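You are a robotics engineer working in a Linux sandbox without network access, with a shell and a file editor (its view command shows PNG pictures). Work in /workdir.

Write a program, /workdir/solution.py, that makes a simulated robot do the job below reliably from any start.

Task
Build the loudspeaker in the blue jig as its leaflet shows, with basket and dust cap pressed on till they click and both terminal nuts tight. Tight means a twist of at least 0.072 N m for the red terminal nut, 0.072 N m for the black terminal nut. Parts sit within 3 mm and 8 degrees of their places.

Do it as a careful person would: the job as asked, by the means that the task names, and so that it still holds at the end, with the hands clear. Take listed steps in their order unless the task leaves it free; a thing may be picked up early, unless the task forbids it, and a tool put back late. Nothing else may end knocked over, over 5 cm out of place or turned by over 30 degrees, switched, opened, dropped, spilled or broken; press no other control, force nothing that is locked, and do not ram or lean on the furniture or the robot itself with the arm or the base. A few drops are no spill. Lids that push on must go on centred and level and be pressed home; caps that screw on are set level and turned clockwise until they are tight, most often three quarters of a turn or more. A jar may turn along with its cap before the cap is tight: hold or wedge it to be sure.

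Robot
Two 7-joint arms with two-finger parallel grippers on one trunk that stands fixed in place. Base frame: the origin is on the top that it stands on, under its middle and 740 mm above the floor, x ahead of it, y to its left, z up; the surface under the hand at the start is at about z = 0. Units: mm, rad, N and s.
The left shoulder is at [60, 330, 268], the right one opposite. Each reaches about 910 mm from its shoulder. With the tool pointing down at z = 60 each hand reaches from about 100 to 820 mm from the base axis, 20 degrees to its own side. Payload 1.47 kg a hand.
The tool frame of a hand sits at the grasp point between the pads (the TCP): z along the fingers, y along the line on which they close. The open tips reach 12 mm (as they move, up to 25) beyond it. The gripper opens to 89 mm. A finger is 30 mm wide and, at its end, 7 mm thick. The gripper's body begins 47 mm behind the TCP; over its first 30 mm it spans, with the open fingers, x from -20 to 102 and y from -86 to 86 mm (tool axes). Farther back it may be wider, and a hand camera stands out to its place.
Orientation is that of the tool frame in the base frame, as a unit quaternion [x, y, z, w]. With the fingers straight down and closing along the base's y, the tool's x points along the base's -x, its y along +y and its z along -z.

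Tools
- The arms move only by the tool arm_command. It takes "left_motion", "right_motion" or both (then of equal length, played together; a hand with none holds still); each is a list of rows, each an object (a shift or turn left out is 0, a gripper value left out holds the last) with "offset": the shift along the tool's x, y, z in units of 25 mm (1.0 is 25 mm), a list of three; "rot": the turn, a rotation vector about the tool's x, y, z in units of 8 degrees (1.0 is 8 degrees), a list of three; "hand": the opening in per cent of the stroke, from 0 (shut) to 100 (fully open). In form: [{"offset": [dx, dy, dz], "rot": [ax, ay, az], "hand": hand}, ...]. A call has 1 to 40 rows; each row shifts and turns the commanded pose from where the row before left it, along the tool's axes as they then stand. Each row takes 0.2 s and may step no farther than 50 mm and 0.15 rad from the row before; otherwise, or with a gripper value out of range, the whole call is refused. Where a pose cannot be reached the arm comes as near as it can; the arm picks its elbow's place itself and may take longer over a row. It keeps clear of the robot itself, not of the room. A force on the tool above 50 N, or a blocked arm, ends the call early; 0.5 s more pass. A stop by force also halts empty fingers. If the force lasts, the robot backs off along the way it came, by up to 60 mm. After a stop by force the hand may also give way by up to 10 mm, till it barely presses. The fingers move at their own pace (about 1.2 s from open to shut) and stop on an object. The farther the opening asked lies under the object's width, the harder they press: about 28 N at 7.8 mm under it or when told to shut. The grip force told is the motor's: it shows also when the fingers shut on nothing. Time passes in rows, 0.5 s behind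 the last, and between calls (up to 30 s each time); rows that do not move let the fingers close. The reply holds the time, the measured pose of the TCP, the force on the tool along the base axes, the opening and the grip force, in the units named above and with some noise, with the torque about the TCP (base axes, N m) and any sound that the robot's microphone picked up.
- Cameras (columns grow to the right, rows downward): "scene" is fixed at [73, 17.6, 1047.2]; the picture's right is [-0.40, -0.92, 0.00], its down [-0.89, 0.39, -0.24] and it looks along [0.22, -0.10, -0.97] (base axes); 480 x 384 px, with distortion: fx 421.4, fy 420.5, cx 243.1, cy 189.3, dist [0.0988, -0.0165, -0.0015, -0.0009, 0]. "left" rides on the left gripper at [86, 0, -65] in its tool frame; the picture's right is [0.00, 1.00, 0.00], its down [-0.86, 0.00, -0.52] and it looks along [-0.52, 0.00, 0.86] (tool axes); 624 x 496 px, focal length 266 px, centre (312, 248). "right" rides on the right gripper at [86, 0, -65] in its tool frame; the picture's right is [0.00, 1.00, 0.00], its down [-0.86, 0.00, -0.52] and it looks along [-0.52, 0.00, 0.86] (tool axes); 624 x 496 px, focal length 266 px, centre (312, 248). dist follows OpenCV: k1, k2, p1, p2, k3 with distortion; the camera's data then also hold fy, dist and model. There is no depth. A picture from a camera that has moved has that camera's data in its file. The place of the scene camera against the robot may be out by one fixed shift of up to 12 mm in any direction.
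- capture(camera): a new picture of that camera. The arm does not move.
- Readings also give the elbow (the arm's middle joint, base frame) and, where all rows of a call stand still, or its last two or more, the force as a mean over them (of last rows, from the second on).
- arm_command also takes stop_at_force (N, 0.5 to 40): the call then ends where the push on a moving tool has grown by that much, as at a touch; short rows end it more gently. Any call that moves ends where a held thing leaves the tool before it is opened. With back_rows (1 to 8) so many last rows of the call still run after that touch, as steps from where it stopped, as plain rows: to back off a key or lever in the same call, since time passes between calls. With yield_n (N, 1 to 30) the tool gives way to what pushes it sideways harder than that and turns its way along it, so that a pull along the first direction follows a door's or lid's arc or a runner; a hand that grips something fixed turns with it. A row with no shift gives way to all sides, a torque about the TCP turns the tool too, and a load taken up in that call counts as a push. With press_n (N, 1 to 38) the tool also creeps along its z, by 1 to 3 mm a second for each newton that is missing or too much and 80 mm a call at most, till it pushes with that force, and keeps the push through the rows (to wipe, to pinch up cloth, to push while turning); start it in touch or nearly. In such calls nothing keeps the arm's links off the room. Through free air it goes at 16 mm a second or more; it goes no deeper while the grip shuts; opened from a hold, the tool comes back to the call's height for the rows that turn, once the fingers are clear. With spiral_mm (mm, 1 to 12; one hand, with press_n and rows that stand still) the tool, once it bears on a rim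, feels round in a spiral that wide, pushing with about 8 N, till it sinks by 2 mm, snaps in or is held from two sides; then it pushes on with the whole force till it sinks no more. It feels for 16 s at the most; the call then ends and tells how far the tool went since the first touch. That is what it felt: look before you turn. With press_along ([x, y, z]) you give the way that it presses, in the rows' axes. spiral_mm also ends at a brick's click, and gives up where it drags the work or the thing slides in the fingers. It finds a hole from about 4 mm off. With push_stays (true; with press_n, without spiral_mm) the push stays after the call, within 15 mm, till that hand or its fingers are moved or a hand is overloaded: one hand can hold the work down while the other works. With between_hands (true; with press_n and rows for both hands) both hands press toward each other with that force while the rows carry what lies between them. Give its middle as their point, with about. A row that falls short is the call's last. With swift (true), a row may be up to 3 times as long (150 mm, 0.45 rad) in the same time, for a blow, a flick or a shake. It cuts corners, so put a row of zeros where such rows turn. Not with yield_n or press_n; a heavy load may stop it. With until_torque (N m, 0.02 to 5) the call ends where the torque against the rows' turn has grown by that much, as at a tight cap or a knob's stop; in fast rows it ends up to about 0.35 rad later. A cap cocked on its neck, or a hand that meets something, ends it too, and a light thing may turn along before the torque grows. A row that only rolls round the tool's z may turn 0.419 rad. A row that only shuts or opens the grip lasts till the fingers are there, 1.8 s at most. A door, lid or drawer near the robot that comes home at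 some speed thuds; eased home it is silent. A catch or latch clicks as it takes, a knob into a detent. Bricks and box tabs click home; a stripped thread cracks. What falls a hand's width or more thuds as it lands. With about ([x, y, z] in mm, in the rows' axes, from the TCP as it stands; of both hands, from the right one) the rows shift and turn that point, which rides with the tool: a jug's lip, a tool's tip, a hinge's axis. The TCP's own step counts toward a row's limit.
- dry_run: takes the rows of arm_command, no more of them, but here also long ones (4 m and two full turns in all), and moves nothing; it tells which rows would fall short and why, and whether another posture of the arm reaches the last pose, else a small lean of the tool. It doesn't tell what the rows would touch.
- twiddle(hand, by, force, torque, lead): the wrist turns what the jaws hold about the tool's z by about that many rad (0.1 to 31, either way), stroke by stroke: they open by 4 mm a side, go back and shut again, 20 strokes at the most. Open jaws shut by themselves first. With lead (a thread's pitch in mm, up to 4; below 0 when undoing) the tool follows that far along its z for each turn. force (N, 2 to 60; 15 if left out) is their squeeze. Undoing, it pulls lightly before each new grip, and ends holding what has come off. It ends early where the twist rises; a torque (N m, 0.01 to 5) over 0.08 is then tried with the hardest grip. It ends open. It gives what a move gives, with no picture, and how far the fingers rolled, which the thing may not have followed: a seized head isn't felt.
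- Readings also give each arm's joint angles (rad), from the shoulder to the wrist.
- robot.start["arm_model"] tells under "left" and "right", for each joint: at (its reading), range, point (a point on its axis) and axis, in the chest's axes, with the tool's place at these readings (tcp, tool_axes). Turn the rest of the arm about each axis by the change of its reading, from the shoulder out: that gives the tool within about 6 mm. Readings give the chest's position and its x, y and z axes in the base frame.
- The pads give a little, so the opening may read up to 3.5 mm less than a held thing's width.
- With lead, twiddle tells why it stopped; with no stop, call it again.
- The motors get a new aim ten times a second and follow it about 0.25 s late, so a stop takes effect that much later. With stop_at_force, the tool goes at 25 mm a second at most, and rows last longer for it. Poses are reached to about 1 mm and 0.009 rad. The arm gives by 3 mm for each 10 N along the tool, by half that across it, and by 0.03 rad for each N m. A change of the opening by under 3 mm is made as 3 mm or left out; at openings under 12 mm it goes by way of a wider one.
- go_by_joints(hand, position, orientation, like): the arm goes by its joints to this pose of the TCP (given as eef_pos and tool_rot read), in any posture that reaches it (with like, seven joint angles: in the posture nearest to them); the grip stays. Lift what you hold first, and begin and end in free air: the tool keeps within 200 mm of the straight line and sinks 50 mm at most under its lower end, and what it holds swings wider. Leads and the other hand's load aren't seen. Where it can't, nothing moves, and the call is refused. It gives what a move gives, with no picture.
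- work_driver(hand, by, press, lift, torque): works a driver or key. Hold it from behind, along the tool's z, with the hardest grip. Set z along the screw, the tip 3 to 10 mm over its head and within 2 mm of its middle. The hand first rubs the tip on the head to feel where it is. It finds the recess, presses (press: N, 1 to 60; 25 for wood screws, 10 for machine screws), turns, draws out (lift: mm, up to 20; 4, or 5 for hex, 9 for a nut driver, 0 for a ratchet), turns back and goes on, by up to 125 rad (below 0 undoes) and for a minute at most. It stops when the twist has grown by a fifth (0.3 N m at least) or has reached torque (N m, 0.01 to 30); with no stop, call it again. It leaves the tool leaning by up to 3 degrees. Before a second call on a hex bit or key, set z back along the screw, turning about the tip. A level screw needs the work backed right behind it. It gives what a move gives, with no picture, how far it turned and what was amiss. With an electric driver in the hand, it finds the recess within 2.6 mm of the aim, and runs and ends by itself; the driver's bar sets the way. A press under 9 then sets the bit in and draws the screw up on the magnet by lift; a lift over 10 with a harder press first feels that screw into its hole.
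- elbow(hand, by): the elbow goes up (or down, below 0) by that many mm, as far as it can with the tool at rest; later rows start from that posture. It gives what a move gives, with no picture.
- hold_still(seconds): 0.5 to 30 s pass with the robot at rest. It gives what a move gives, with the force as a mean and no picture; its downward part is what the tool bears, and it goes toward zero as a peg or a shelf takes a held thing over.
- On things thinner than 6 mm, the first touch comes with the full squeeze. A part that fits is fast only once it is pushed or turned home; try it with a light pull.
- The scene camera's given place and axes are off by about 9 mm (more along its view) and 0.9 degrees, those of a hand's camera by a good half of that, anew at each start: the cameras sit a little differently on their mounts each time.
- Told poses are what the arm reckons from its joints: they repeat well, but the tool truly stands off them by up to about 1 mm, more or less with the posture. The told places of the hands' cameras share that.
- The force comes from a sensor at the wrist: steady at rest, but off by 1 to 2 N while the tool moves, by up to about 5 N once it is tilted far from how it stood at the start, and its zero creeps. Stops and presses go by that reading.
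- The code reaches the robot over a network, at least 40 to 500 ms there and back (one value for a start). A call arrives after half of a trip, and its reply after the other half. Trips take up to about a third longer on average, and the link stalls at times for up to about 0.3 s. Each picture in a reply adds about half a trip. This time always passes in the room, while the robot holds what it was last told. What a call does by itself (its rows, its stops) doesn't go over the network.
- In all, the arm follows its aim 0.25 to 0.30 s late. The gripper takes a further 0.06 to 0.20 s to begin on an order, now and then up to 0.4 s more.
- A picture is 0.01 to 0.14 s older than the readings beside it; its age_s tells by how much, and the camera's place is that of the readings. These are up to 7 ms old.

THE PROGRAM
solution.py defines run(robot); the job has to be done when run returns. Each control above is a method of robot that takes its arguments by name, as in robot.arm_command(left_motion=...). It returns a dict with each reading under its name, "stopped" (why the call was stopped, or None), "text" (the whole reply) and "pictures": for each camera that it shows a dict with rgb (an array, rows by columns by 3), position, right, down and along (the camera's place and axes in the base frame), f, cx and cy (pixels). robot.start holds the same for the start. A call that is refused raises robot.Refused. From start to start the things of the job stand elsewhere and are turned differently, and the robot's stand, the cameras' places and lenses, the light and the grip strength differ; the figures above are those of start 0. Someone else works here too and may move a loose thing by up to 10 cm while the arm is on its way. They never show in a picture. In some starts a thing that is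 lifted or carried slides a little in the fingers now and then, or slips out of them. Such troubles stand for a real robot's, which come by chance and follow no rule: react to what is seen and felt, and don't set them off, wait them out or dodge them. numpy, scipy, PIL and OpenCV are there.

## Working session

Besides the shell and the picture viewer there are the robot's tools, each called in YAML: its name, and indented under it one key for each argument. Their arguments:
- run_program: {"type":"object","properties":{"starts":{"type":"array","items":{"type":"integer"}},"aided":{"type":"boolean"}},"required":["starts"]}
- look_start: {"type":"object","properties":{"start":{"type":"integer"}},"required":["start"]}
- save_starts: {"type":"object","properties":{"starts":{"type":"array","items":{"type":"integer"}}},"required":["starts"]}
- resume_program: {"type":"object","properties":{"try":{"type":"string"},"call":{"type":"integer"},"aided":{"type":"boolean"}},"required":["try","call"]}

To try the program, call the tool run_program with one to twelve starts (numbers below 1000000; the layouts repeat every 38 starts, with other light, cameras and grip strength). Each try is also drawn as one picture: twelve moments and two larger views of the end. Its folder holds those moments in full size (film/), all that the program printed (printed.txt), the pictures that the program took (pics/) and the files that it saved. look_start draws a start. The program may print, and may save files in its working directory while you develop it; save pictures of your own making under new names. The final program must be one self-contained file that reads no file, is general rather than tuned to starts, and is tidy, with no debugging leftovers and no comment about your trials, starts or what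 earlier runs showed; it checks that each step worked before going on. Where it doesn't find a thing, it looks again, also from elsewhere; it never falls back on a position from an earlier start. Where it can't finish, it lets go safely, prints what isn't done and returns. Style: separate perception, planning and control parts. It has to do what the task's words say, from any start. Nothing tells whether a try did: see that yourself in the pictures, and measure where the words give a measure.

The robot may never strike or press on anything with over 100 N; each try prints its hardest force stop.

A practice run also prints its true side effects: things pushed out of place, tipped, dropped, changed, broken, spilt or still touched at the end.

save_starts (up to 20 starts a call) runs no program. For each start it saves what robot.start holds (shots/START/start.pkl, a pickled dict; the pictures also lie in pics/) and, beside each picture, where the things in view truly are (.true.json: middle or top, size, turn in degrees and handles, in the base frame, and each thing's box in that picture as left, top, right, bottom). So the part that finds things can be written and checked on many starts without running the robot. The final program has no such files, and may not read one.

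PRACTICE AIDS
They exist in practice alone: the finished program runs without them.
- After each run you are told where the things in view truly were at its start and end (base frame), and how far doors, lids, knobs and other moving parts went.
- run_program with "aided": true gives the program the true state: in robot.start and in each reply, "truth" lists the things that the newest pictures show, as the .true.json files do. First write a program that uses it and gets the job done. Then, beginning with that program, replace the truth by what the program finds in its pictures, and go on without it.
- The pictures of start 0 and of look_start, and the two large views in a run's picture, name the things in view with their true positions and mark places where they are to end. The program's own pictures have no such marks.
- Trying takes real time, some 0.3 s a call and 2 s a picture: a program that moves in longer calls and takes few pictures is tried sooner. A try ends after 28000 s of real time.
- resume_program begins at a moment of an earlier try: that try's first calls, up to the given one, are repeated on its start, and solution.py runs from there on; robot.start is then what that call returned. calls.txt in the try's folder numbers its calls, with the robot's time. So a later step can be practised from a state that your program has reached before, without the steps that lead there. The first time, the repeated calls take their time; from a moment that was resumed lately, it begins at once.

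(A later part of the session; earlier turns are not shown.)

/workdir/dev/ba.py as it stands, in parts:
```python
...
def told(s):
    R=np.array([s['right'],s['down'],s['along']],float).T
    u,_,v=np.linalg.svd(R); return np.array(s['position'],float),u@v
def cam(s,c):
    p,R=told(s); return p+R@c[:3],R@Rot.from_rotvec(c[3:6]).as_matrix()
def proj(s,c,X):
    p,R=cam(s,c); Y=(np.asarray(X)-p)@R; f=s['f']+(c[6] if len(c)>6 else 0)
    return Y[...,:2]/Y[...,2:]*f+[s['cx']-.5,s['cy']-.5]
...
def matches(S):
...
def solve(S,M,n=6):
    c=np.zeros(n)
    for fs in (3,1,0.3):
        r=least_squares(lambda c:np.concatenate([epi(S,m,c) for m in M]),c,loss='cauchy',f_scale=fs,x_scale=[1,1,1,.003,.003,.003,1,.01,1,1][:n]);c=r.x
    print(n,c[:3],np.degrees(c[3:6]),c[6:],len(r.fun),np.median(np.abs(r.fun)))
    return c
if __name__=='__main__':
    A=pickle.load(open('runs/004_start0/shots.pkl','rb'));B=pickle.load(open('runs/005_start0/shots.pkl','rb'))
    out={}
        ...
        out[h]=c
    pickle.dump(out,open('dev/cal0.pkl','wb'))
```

run_program:
  starts: [0]

```text
start 0: the program ran to its end; ended at 145 s after 114 calls; force stops 0; side effects: none; picture: runs/007_start0/film.png
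truly, at the start (base frame, mm): pole plate middle [240.0, 29.0, 11.0], turned 51.0 degrees; copper ring middle [498.0, -86.0, 3.0], turned 72.0 degrees; ring magnet middle [448.0, 63.0, 6.0], turned -177.0 degrees; top plate middle [176.0, -175.0, 6.0], turned 107.0 degrees; black terminal collar middle [285.0, -262.0, 4.0], turned 87.0 degrees; yellow spider middle [190.0, -253.0, 4.0], turned 1.0 degrees; speaker cone middle [349.0, -366.0, 24.0], turned 25.0 degrees; gasket segment middle [363.0, -472.0, 5.0], turned 7.0 degrees; gasket segment middle [237.0, -354.0, 5.0], turned 70.0 degrees; gasket segment middle [227.0, -429.0, 5.0], turned -1.0 degrees; gasket segment middle [348.0, -262.0, 5.0], turned -176.0 degrees; speaker basket middle [402.0, 196.0, 29.0], turned -84.0 degrees; red terminal nut middle [330.0, -52.0, 6.0], turned 47.0 degrees; black terminal nut middle [271.0, -211.0, 6.0], turned -49.0 degrees; dust cap middle [260.0, -47.0, 7.0], turned -137.0 degrees; cone stand middle [490.0, -380.0, 12.0], turned -90.0 degrees
truly, at the end (base frame, mm): pole plate middle [240.0, 29.0, 11.0], turned 51.0 degrees; copper ring middle [498.0, -86.0, 3.0], turned 72.0 degrees; ring magnet middle [448.0, 63.0, 6.0], turned -177.0 degrees; top plate middle [176.0, -175.0, 6.0], turned 107.0 degrees; gasket segment middle [363.0, -472.0, 5.0], turned 7.0 degrees; gasket segment middle [227.0, -429.0, 5.0], turned -1.0 degrees; gasket segment middle [348.0, -262.0, 5.0], turned -176.0 degrees; speaker basket middle [402.0, 196.0, 29.0], turned -84.0 degrees; red terminal nut middle [330.0, -52.0, 6.0], turned 47.0 degrees; black terminal nut middle [271.0, -211.0, 6.0], turned -49.0 degrees; dust cap middle [260.0, -47.0, 7.0], turned -137.0 degrees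; brass thumb nut middle [372.0, 305.0, 6.0], turned -90.0 degrees; brass thumb nut middle [330.0, 305.0, 6.0], turned -90.0 degrees; dome tweeter middle [430.0, 315.0, 14.0], turned -90.0 degrees; orange washer middle [290.0, 305.0, 3.0], turned -90.0 degrees; brass thumb nut middle [372.0, 355.0, 6.0], turned -90.0 degrees
0.0, 2.313, -0.391, 1.628, -0.45]
cal 56.4 [ 400 -350  200] [-0.1  0.  -0.3] [0.255, -0.541, 0.002, 2.733, -0.766, 0.929, -1.372]
jig 61.6 [ 316. -146.  107.] [0.3 0.5 0.2] [0.648, -0.499, 0.042, 3.0, -0.866, 0.38, 1.461]
jig 67.3 [ 360. -190.  107.] [ 0.2 -0.2  0.4] [0.244, -0.293, -0.028, 2.777, 0.768, 0.703, -1.962]
jig 70.3 [ 404. -146.  107.] [ 0.5  0.3 -0.2] [0.347, 0.258, 0.044, 2.07, 0.178, 1.272, -2.841]
cap 78.8 [216. -47.  59.] [ 0.3  0.2 -0.4] [1.19, -0.154, 0.042, 2.82, -1.021, 0.536, 2.142]
pole 82.5 [196.  29.  63.] [ 0.  -0.2 -0.3] [1.316, 0.035, 0.065, 2.585, -0.915, 0.628, 2.164]
magnet 90.4 [492.  63.  53.] [-0.   0.1  0.6] [0.642, 0.937, -0.028, 1.134, 0.298, 1.482, -2.609]
copper 93.9 [542. -86.  55.] [-3.2 11.7  7.4] [0.393, 0.757, 0.044, 1.41, 0.129, 1.372, -2.803]
gasket 98.8 [ 348. -306.   87.] [ 0.3 -0.2  0.1] [-0.209, -0.255, 0.003, 2.786, 0.667, 0.841, -2.286]
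STOP stopped (right hand): the arm was blocked; the commanded pose is now the measured one
cone 102.2 [ 349. -410.   82.] [ 6.9 69.3 63.5] [-0.344, -0.353, -0.003, 2.667, 0.518, 1.073, -2.241]
top 107.7 [ 204. -151.   43.] [ 0.5  0.4 -0.5] [0.88, -0.431, 0.017, 3.086, 0.014, 0.485, 0.185]
STOP stopped in row 2 (right hand): the arm was blocked (forearm on something outside); the commanded pose is now the measured one
refused it found no way there; nothing moved
spider [ 218. -229.   43.]
STOP stopped in row 2 (right hand): the arm was blocked (forearm on something outside); the commanded pose is now the measured one
refused it found no way there; nothing moved
basket [446. 196.  92.]
STOP stopped in row 2 (right hand): the arm was blocked (forearm on something outside); the commanded pose is now the measured one
basket 118.8 [402. 179. 115.] [ 0.3 -0.  -0.4] [0.922, 0.407, 0.021, 2.0, 1.011, 0.4, 1.627]
basket 121.7 [402. 205. 132.] [ 0.2 -0.  -0.1] [0.981, 0.543, -0.007, 1.623, 0.134, 0.833, 2.463]
basket 124.7 [403. 194. 117.] [ 0.2 -0.1  0. ] [0.867, 0.55, 0.012, 1.682, 0.559, 0.834, 1.557]
basket 128.2 [379. 133. 127.] [ 0.4 -0.2 -0.2] [0.998, 0.251, 0.031, 2.175, 1.998, 0.145, 1.0]
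basket 135.4 [368. 196. 120.] [ 0.2 -0.2 -0. ] [1.237, 0.476, -0.056, 1.834, -0.827, 0.768, -1.358]
basket 138.5 [393. 199. 137.] [0.7 0.3 0.1] [1.004, 0.513, 0.044, 1.651, -0.182, 0.848, -2.339]
basket 141.9 [367. 181. 118.] [ 0.4 -0.2 -0.3] [0.953, 0.347, 0.024, 2.098, -1.473, 0.183, -1.459]
board 145.2 [374. 198.  82.] [ 0.5 -0.2 -0.6] [1.033, 0.576, 0.042, 1.712, -0.227, 0.757, -2.094]
```

```bash
cd /workdir; head -16 $(ls -d runs/*|tail -1)/printed.txt | cut -c1-200
```

```text
cal 9.6 [ 350 -200  250] [-0.1  0.1  0.1] [0.401, -0.539, 0.016, 2.473, 0.01, 1.21, -1.159]
cal 13.2 [ 400 -150  220] [-0.1 -0.7 -0.1] [0.511, -0.274, -0.024, 2.347, -0.007, 1.068, -2.649]
cal 16.3 [ 380 -100  200] [-0.2 -0.5 -0.2] [0.766, -0.284, 0.014, 2.466, -0.424, 0.911, -1.581]
cal 19.6 [ 400 -220  170] [-0.1  0.  -0.5] [0.326, -0.609, -0.03, 2.974, -0.304, 0.267, -2.745]
cal 22.7 [ 400 -150  180] [-0.4 -0.1  0.1] [0.344, -0.211, 0.056, 2.412, 0.22, 0.972, -1.824]
cal 25.8 [ 380 -150  180] [-0.6 -0.3 -0.1] [0.262, -0.119, 0.093, 2.302, 0.293, 1.201, -0.836]
cal 29.3 [ 380 -130  170] [ 0.  -0.3  0. ] [0.541, -0.236, 0.014, 2.466, 0.009, 0.909, 0.545]
cal 32.1 [ 380 -150  200] [-0.1  0.2 -0.2] [0.389, -0.298, 0.026, 2.433, 0.211, 1.038, 1.349]
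cal 35.2 [ 380 -150  200] [-0.3  0.  -0.1] [0.365, -0.19, 0.026, 2.313, 0.227, 1.189, 2.381]
cal 39.3 [ 330 -200  200] [ 0.3  0.1 -0.2] [0.307, -0.035, -0.206, 2.241, 0.421, 1.611, 0.496]
cal 42.3 [300 -80 150] [ 0.  -1.3 -0.3] [0.518, 0.229, 0.023, 2.065, 0.372, 1.559, 0.401]
cal 45.9 [ 250 -150  150] [-0.2  0.4  0.1] [0.391, -0.52, -0.019, 2.793, 0.545, 1.114, 0.942]
cal 49.0 [250  50 150] [-0.3 -0.3  0.5] [0.927, 0.449, 0.024, 1.705, 0.264, 1.635, 0.36]
cal 52.7 [ 330 -300  200] [ 0.5  0.7 -0.1] [0.473, -0.103, 0.0, 2.313, -0.391, 1.628, -0.45]
cal 56.4 [ 400 -350  200] [-0.1  0.  -0.3] [0.255, -0.541, 0.002, 2.733, -0.766, 0.929, -1.372]
jig 61.6 [ 316. -146.  107.] [0.3 0.5 0.2] [0.648, -0.499, 0.042, 3.0, -0.866, 0.38, 1.461]
```

```bash
cd /workdir; cat > dev/t1.py <<'E'
import sys;sys.path.insert(0,'dev')
from ba import *
S=[s for s in pickle.load(open('runs/007_start0/shots.pkl','rb')) if s['tag'] not in('copper','cone')]
M=matches(S)
for n in (10,7,6): c=solve(S,M,n)
pickle.dump(c,open('dev/cal0r.pkl','wb'))
import copy
T=copy.deepcopy(S)
RC=np.array([[0,1,0],[-0.8557,0,-0.5175],[-0.5175,0,0.8557]]).T
for s in T:
    p,R=told(s); print(s['tcp'],(p-s['tcp']-R@RC.T@[86,0,-65]).round(1), np.degrees(Rot.from_matrix(R@RC.T@s['R'].T).as_rotvec()).round(2))
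    s['position']=s['tcp']+R@RC.T@[86,0,-65]
for n in (7,6): solve(T,M,n)
ims=[cv2.resize(s['rgb'][::-1,::-1,::-1],None,fx=.75,fy=.75,interpolation=cv2.INTER_AREA) for s in S[3:15]]
cv2.imwrite('v/a.jpg',np.vstack([np.hstack(ims[i*4:i*4+4]) for i in range(3)]),[1,92])
E
python3 dev/t1.py
```

```text
10 [-2.756  0.179  2.458] [-0.798 -0.271  0.255] [ 0.461 -0.    -0.107 -0.302] 2838 0.34399288061384026
7 [-2.739  0.233  2.347] [-0.844 -0.256  0.254] [0.57] 2838 0.34126624044646275
6 [-2.742  0.287  2.793] [-0.831 -0.256  0.255] [] 2838 0.34076860757625427
[ 349.9 -199.9  250.1] [ 0.6  0.5 -0.7] [-0.06 -0.08 -0.12]
[ 399.9 -150.7  219.9] [ 0.5  0.1 -0.6] [-0.07 -0.05 -0.05]
[ 379.8 -100.5  199.8] [ 0.8  0.2 -0.8] [-0.11  0.05 -0.09]
[ 399.9 -220.   169.5] [ 0.6  0.1 -0.6] [-0.04  0.   -0.02]
[ 399.6 -150.1  180.1] [ 0.7  0.4 -0.6] [-0.11 -0.08 -0.07]
[ 379.4 -150.3  179.9] [ 1.   0.6 -0.5] [ 0.03 -0.1  -0.04]
[ 380.  -130.3  170. ] [ 1.2 -0.2 -1. ] [-0.17 -0.04 -0.04]
[ 379.9 -149.8  199.8] [ 1.1 -0.1 -0.8] [-0.09 -0.12 -0.09]
[ 379.7 -150.   199.9] [ 1.  -0.3 -0.8] [ 0.01 -0.03 -0.07]
[ 330.3 -199.9  199.8] [ 1.1  0.1 -0.7] [-0.11 -0.05 -0.06]
[300.  -81.3 149.7] [ 0.7  0.2 -0.9] [-0.04  0.02 -0.03]
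[ 249.8 -149.6  150.1] [ 1.1 -0.1 -1.3] [-0.1  -0.08 -0.1 ]
[249.7  49.7 150.5] [ 0.9  0.4 -1.1] [-0.02  0.   -0.09]
[ 330.5 -299.3  199.9] [ 0.6  0.4 -0.3] [-0.07 -0.06 -0.09]
[ 399.9 -350.   199.7] [ 0.7  0.2 -0.8] [-0.07 -0.    0.04]
[ 316.2 -145.5  107.4] [ 1.5 -0.1 -0.6] [-0.12 -0.08 -0.06]
[ 360.2 -190.3  107.6] [ 0.6  0.2 -0.3] [ 0.04 -0.07 -0.03]
[ 404.6 -145.7  107. ] [ 0.3 -0.1 -0.6] [-0.11  0.04 -0.14]
[215.9 -46.8  58.8] [ 1.5 -0.  -0.4] [-0.04 -0.09 -0.14]
[195.6  28.8  62.9] [ 1.5 -0.1 -0.5] [-0.04 -0.04 -0.08]
[492.4  63.1  53.8] [ 0.6 -0.  -0.4] [ 0.01 -0.02 -0.02]
[ 348.3 -306.4   87.3] [ 0.8  0.4 -0.6] [-0.04 -0.   -0.03]
[ 204.8 -150.8   42.8] [ 0.9  0.3 -0.4] [-0.02 -0.06 -0.13]
[402.3 179.4 114.6] [ 0.7 -0.2 -1. ] [-0.05 -0.04 -0.1 ]
[402.2 204.5 131.6] [ 0.8 -0.2 -0.7] [-0.09 -0.06 -0.07]
[403.4 193.8 116.7] [ 0.9  0.1 -0.8] [-0.03 -0.04 -0.13]
[379.6 133.1 127. ] [ 0.8  0.2 -0.8] [-0.13 -0.05 -0.05]
[368.6 195.8 120. ] [ 0.7  0.1 -0.7] [-0.02 -0.02 -0.11]
[393.7 199.2 136.8] [ 0.6 -0.2 -0.3] [-0.16 -0.02 -0.07]
[367.4 180.7 118. ] [ 0.7 -0.  -0.8] [-0.07 -0.04 -0.14]
[374.4 197.5  81.1] [ 0.7  0.1 -0.3] [-0.1  -0.07 -0.08]
7 [-2.954 -0.264  2.711] [-0.842 -0.236  0.251] [0.353] 2838 0.3365781503517283
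6 [-2.951 -0.256  2.941] [-0.842 -0.236  0.251] [] 2838 0.3324006310911112
```

View /workdir/v/a.jpg

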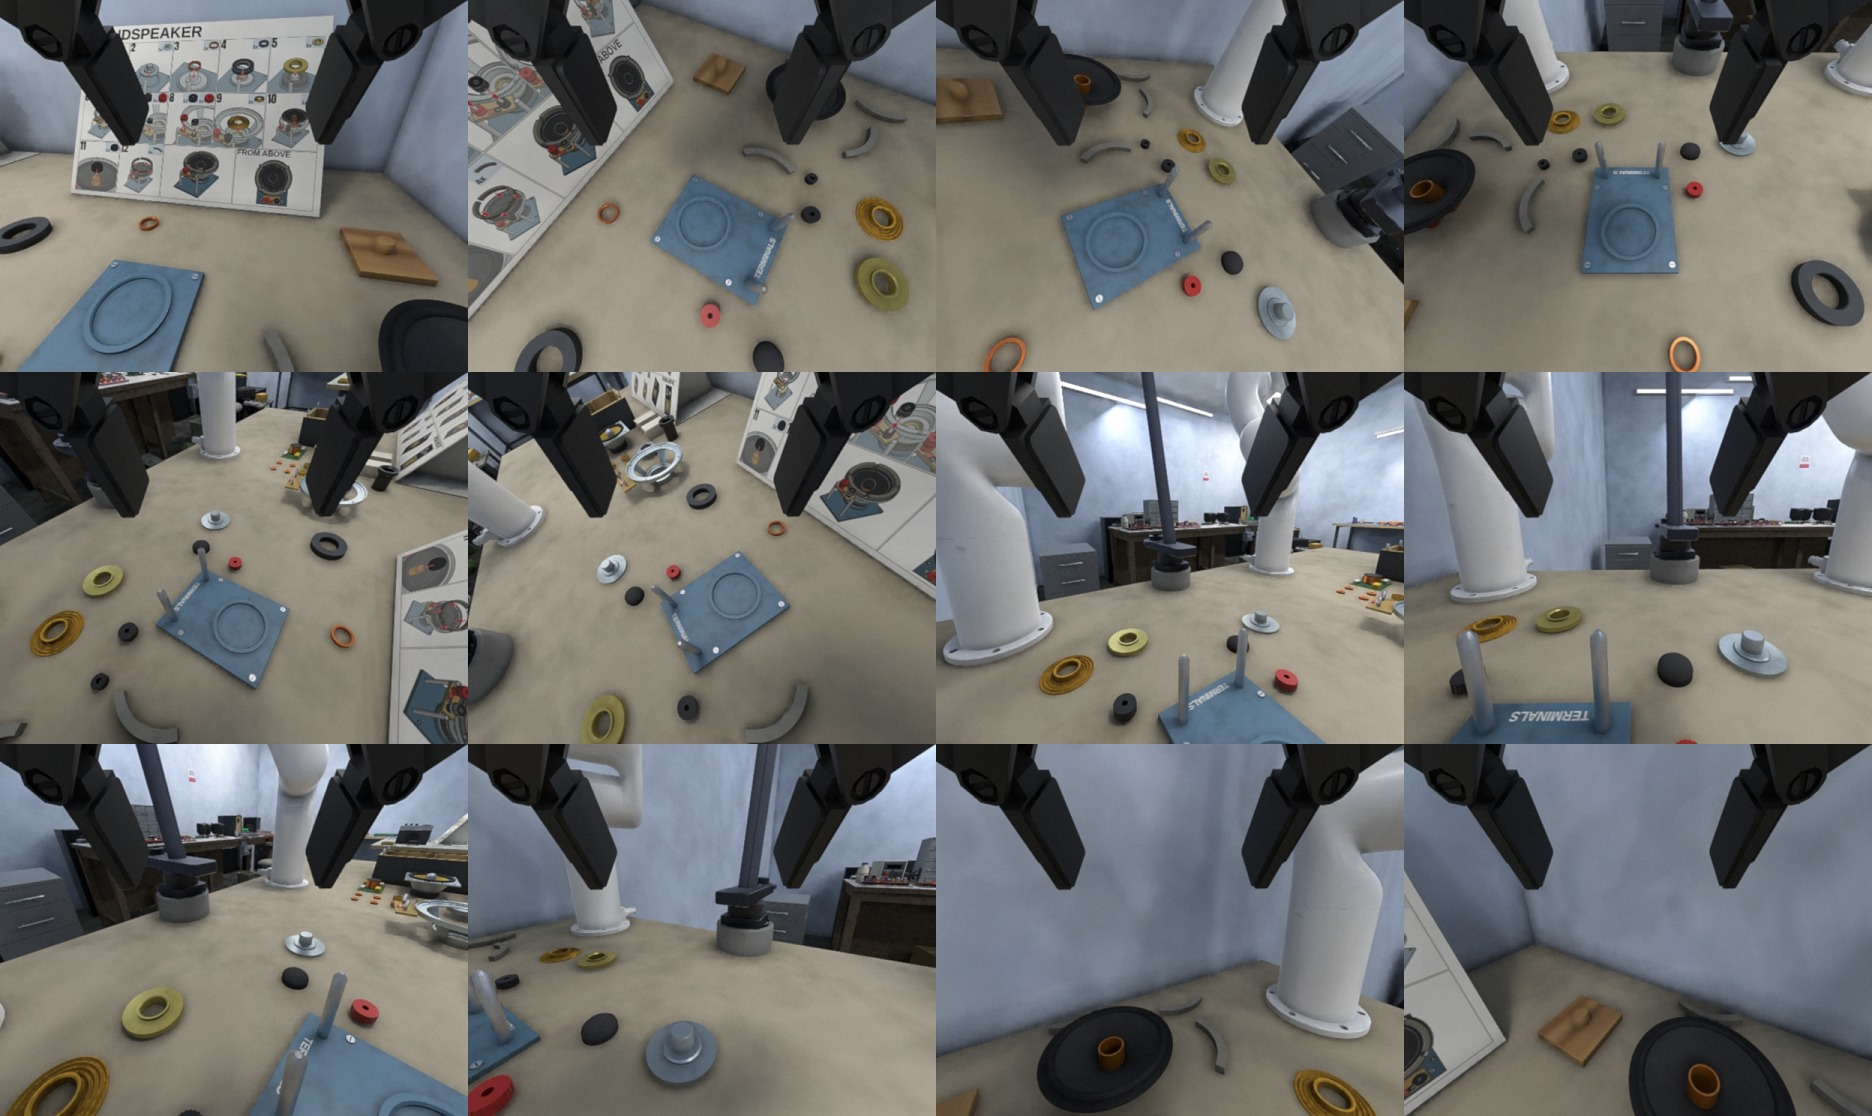

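```bash
cd /workdir; cat > dev/meas.py <<'E'
import sys;sys.path.insert(0,'dev')
from ba import *
import json
CAL=pickle.load(open('dev/cal0.pkl','rb'));CAL['right']=pickle.load(open('dev/cal0r.pkl','rb'))
S5=pickle.load(open('runs/005_start0/shots.pkl','rb'));S7=pickle.load(open('runs/007_start0/shots.pkl','rb'))
def get(S,tag,k=-1): return [s for s in S if s['tag']==tag][k]
def warp(s,o,eu,ev,ur,vr,sc,grid=5,gain=None):
    U,V=np.meshgrid(np.arange(ur[0],ur[1],1/sc),np.arange(vr[1],vr[0],-1/sc))
    X=np.array(o)+U[...,None]*np.array(eu)+V[...,None]*np.array(ev)
    uv=proj(s,CAL[s['cam']],X).astype(np.float32)
    im=cv2.remap(s['rgb'][:,:,::-1],uv[...,0],uv[...,1],cv2.INTER_CUBIC)
    im=(255*np.clip(im/(gain or np.percentile(im,99.5)),0,1)**0.8).astype(np.uint8)
    for u in range(int(np.ceil(ur[0]/grid))*grid,ur[1],grid):
        for v in range(int(np.ceil(vr[0]/grid))*grid,vr[1],grid):
            cv2.circle(im,(int((u-ur[0])*sc),int((vr[1]-v)*sc)),1,(0,255,0) if u and v else (0,0,255),-1)
        cv2.putText(im,str(u),(int((u-ur[0])*sc)-8,12),0,.35,(0,0,255),1)
    for v in range(int(np.ceil(vr[0]/grid))*grid,vr[1],grid): cv2.putText(im,str(v),(0,int((vr[1]-v)*sc)+4),0,.35,(0,0,255),1)
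    return im
def side(s,c,ur,vr,sc,**k):
    p,R=cam(s,CAL[s['cam']]);d=np.r_[np.array(c)-p[:2],0];d/=np.linalg.norm(d)
    return warp(s,[*c,0],np.cross(d,[0,0,1]),[0,0,1],ur,vr,sc,**k)
def top(s,c,z,ur,vr,sc,yaw=0,**k):
    a=np.radians(yaw);return warp(s,[*c,z],[np.cos(a),np.sin(a),0],[-np.sin(a),np.cos(a),0],ur,vr,sc,**k)
def tile(ims,n,name='v/a.jpg'):
    h=max(i.shape[0] for i in ims);w=max(i.shape[1] for i in ims)
    o=np.zeros((h*((len(ims)+n-1)//n),w*n,3),np.uint8)
    for k,i in enumerate(ims): o[k//n*h:k//n*h+i.shape[0],k%n*w:k%n*w+i.shape[1]]=i
    cv2.imwrite(name,o,[1,92])
E
python3 - <<'E'
import sys;sys.path.insert(0,'dev')
from meas import *
a=((-35,35),(-18,30),8)
ims=[side(get(S5,'pole'),(240,29),*a),side(get(S5,'magnet'),(448,63),*a),side(get(S5,'top'),(176,-175),*a),
side(get(S5,'copper'),(498,-86),(-17,18),(-8,16),16),side(get(S5,'rnut'),(330,-52),(-17,18),(-6,18),16),side(get(S5,'cap'),(260,-47),(-17,18),(-8,16),16,gain=90),
side(get(S5,'bnut'),(190,-253),*a),side(get(S5,'jig'),(349,-366),(-70,70),(-20,76),4,grid=10),side(get(S5,'cone'),(349,-366),(-70,70),(-20,76),4,grid=10,gain=120),
top(get(S7,'jig',1),(360,-146),6,(-93,93),(-64,64),3,grid=10),top(get(S7,'gasket'),(348,-262),9,(-46,46),(-32,32),6,yaw=-176),side(get(S5,'copper'),(349,-366),(-70,70),(-20,76),4,grid=10)]
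tile(ims,3)
E
```

```text
(no output)
```

View /workdir/v/a.jpg

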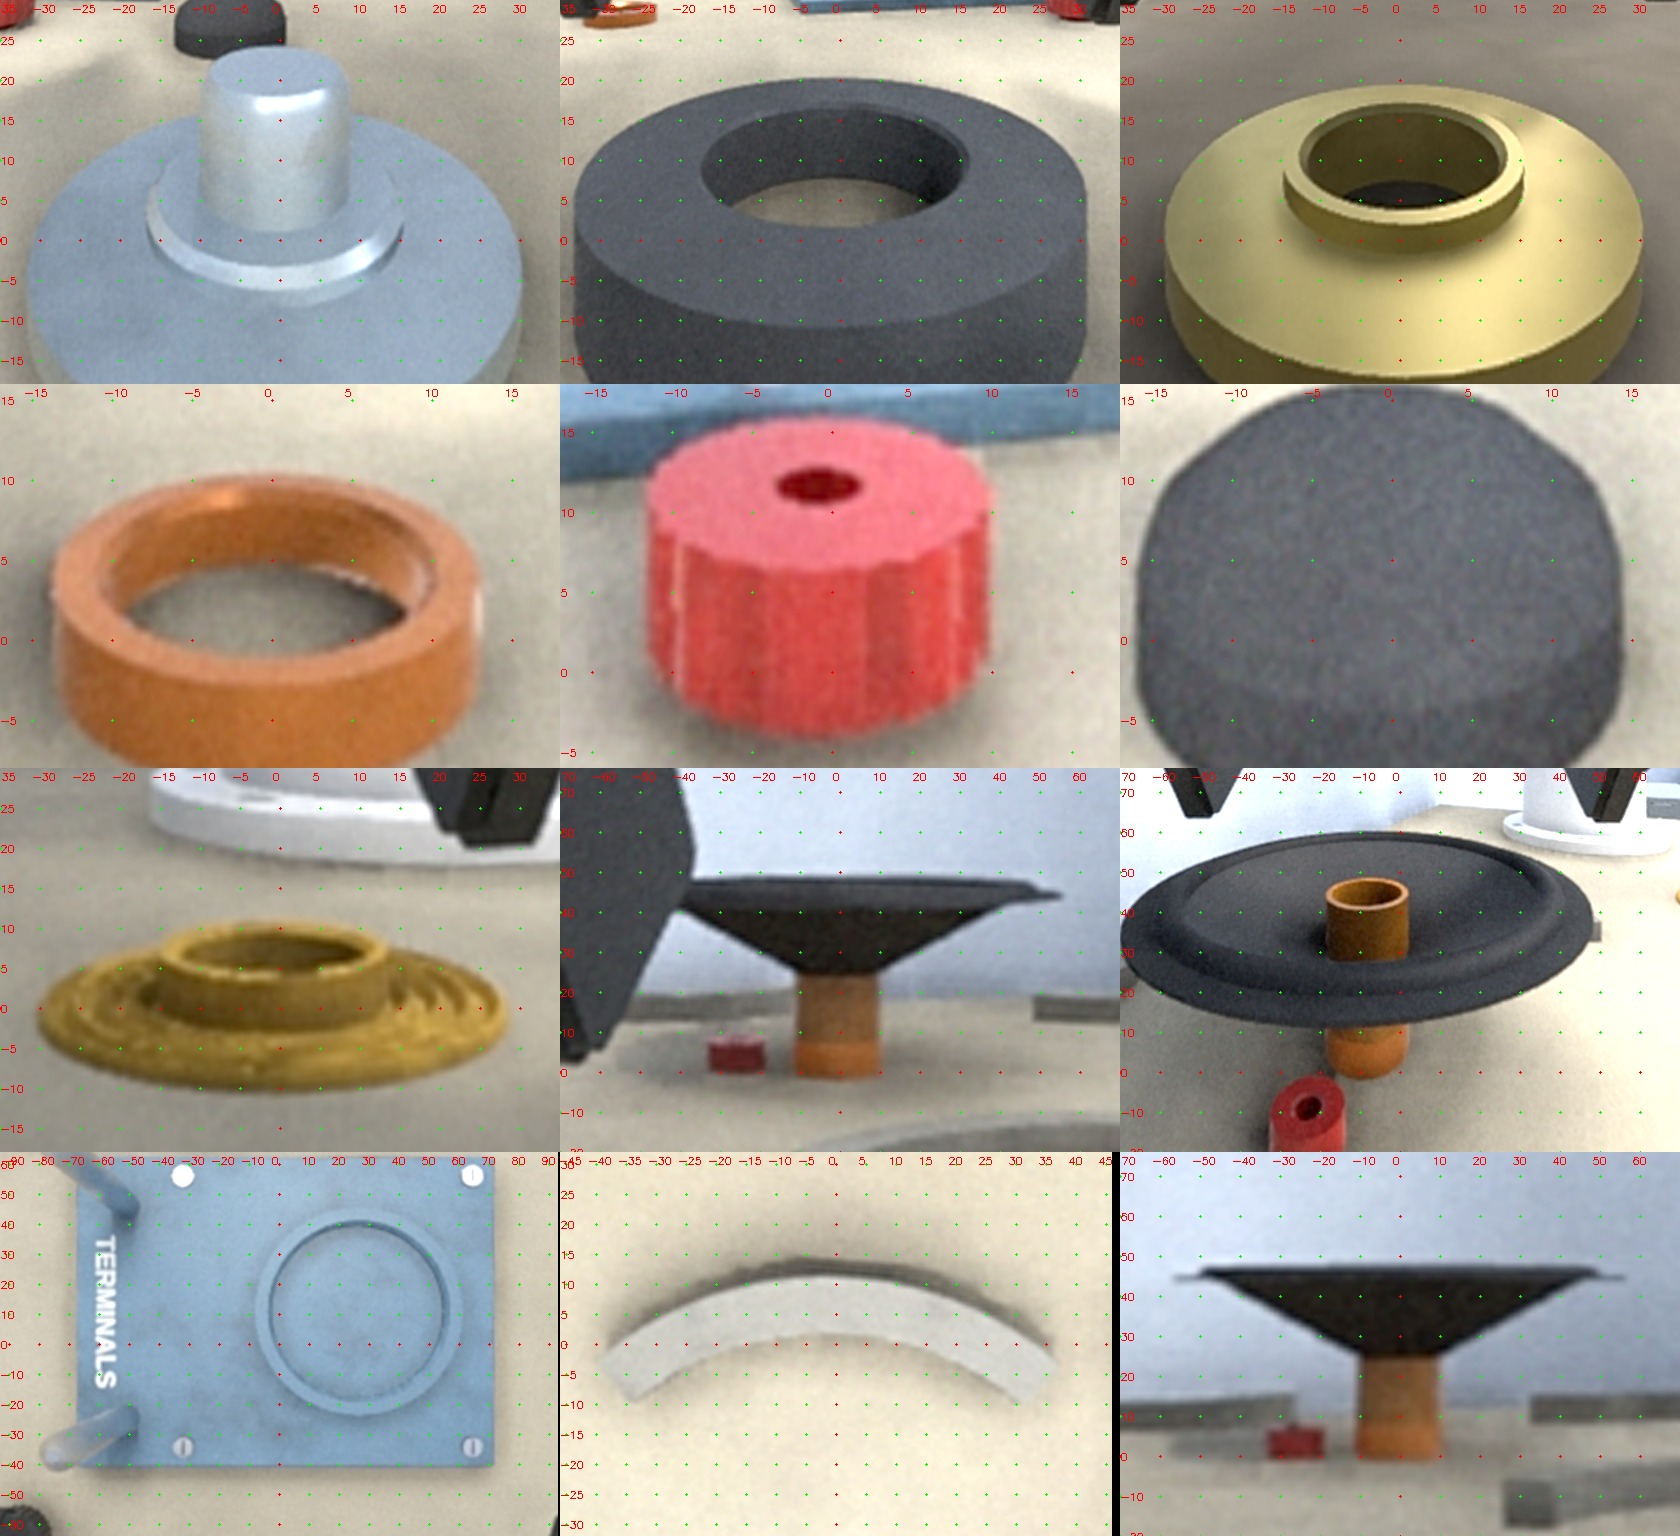

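```bash
cd /workdir; python3 - <<'E'
import sys;sys.path.insert(0,'dev')
from meas import *
B=[s for s in S7 if s['tag'] in('basket','board')]
c=(402+13*np.cos(np.radians(6)),196+13*np.sin(np.radians(6)))
print(c,[ (cam(s,CAL['right'])[0]).round() for s in B])
ims=[side(B[0],c,(-95,75),(-25,80),5,grid=10),side(B[3],c,(-95,75),(-25,80),5,grid=10),side(B[4],c,(-85,85),(-25,80),5,grid=10),side(B[6],c,(-85,85),(-25,80),5,grid=10),
top(get(S5,'basket'),c,54,(-100,70),(-68,68),5,yaw=6,grid=10),top(B[7],c,44,(-100,70),(-68,68),5,yaw=6,grid=10)]
o=np.vstack([np.hstack(ims[i:i+2]) for i in (0,2,4)]);cv2.imwrite('v/a.jpg',o)
E
```

```text
(np.float64(414.9287846397876), np.float64(197.3588700224795)) [array([405.,  74., 117.]), array([405., 110., 178.]), array([458., 106., 137.]), array([347.,  35., 111.]), array([264., 193., 122.]), array([307., 164., 183.]), array([289., 111., 111.]), array([283., 178., 128.])]
```

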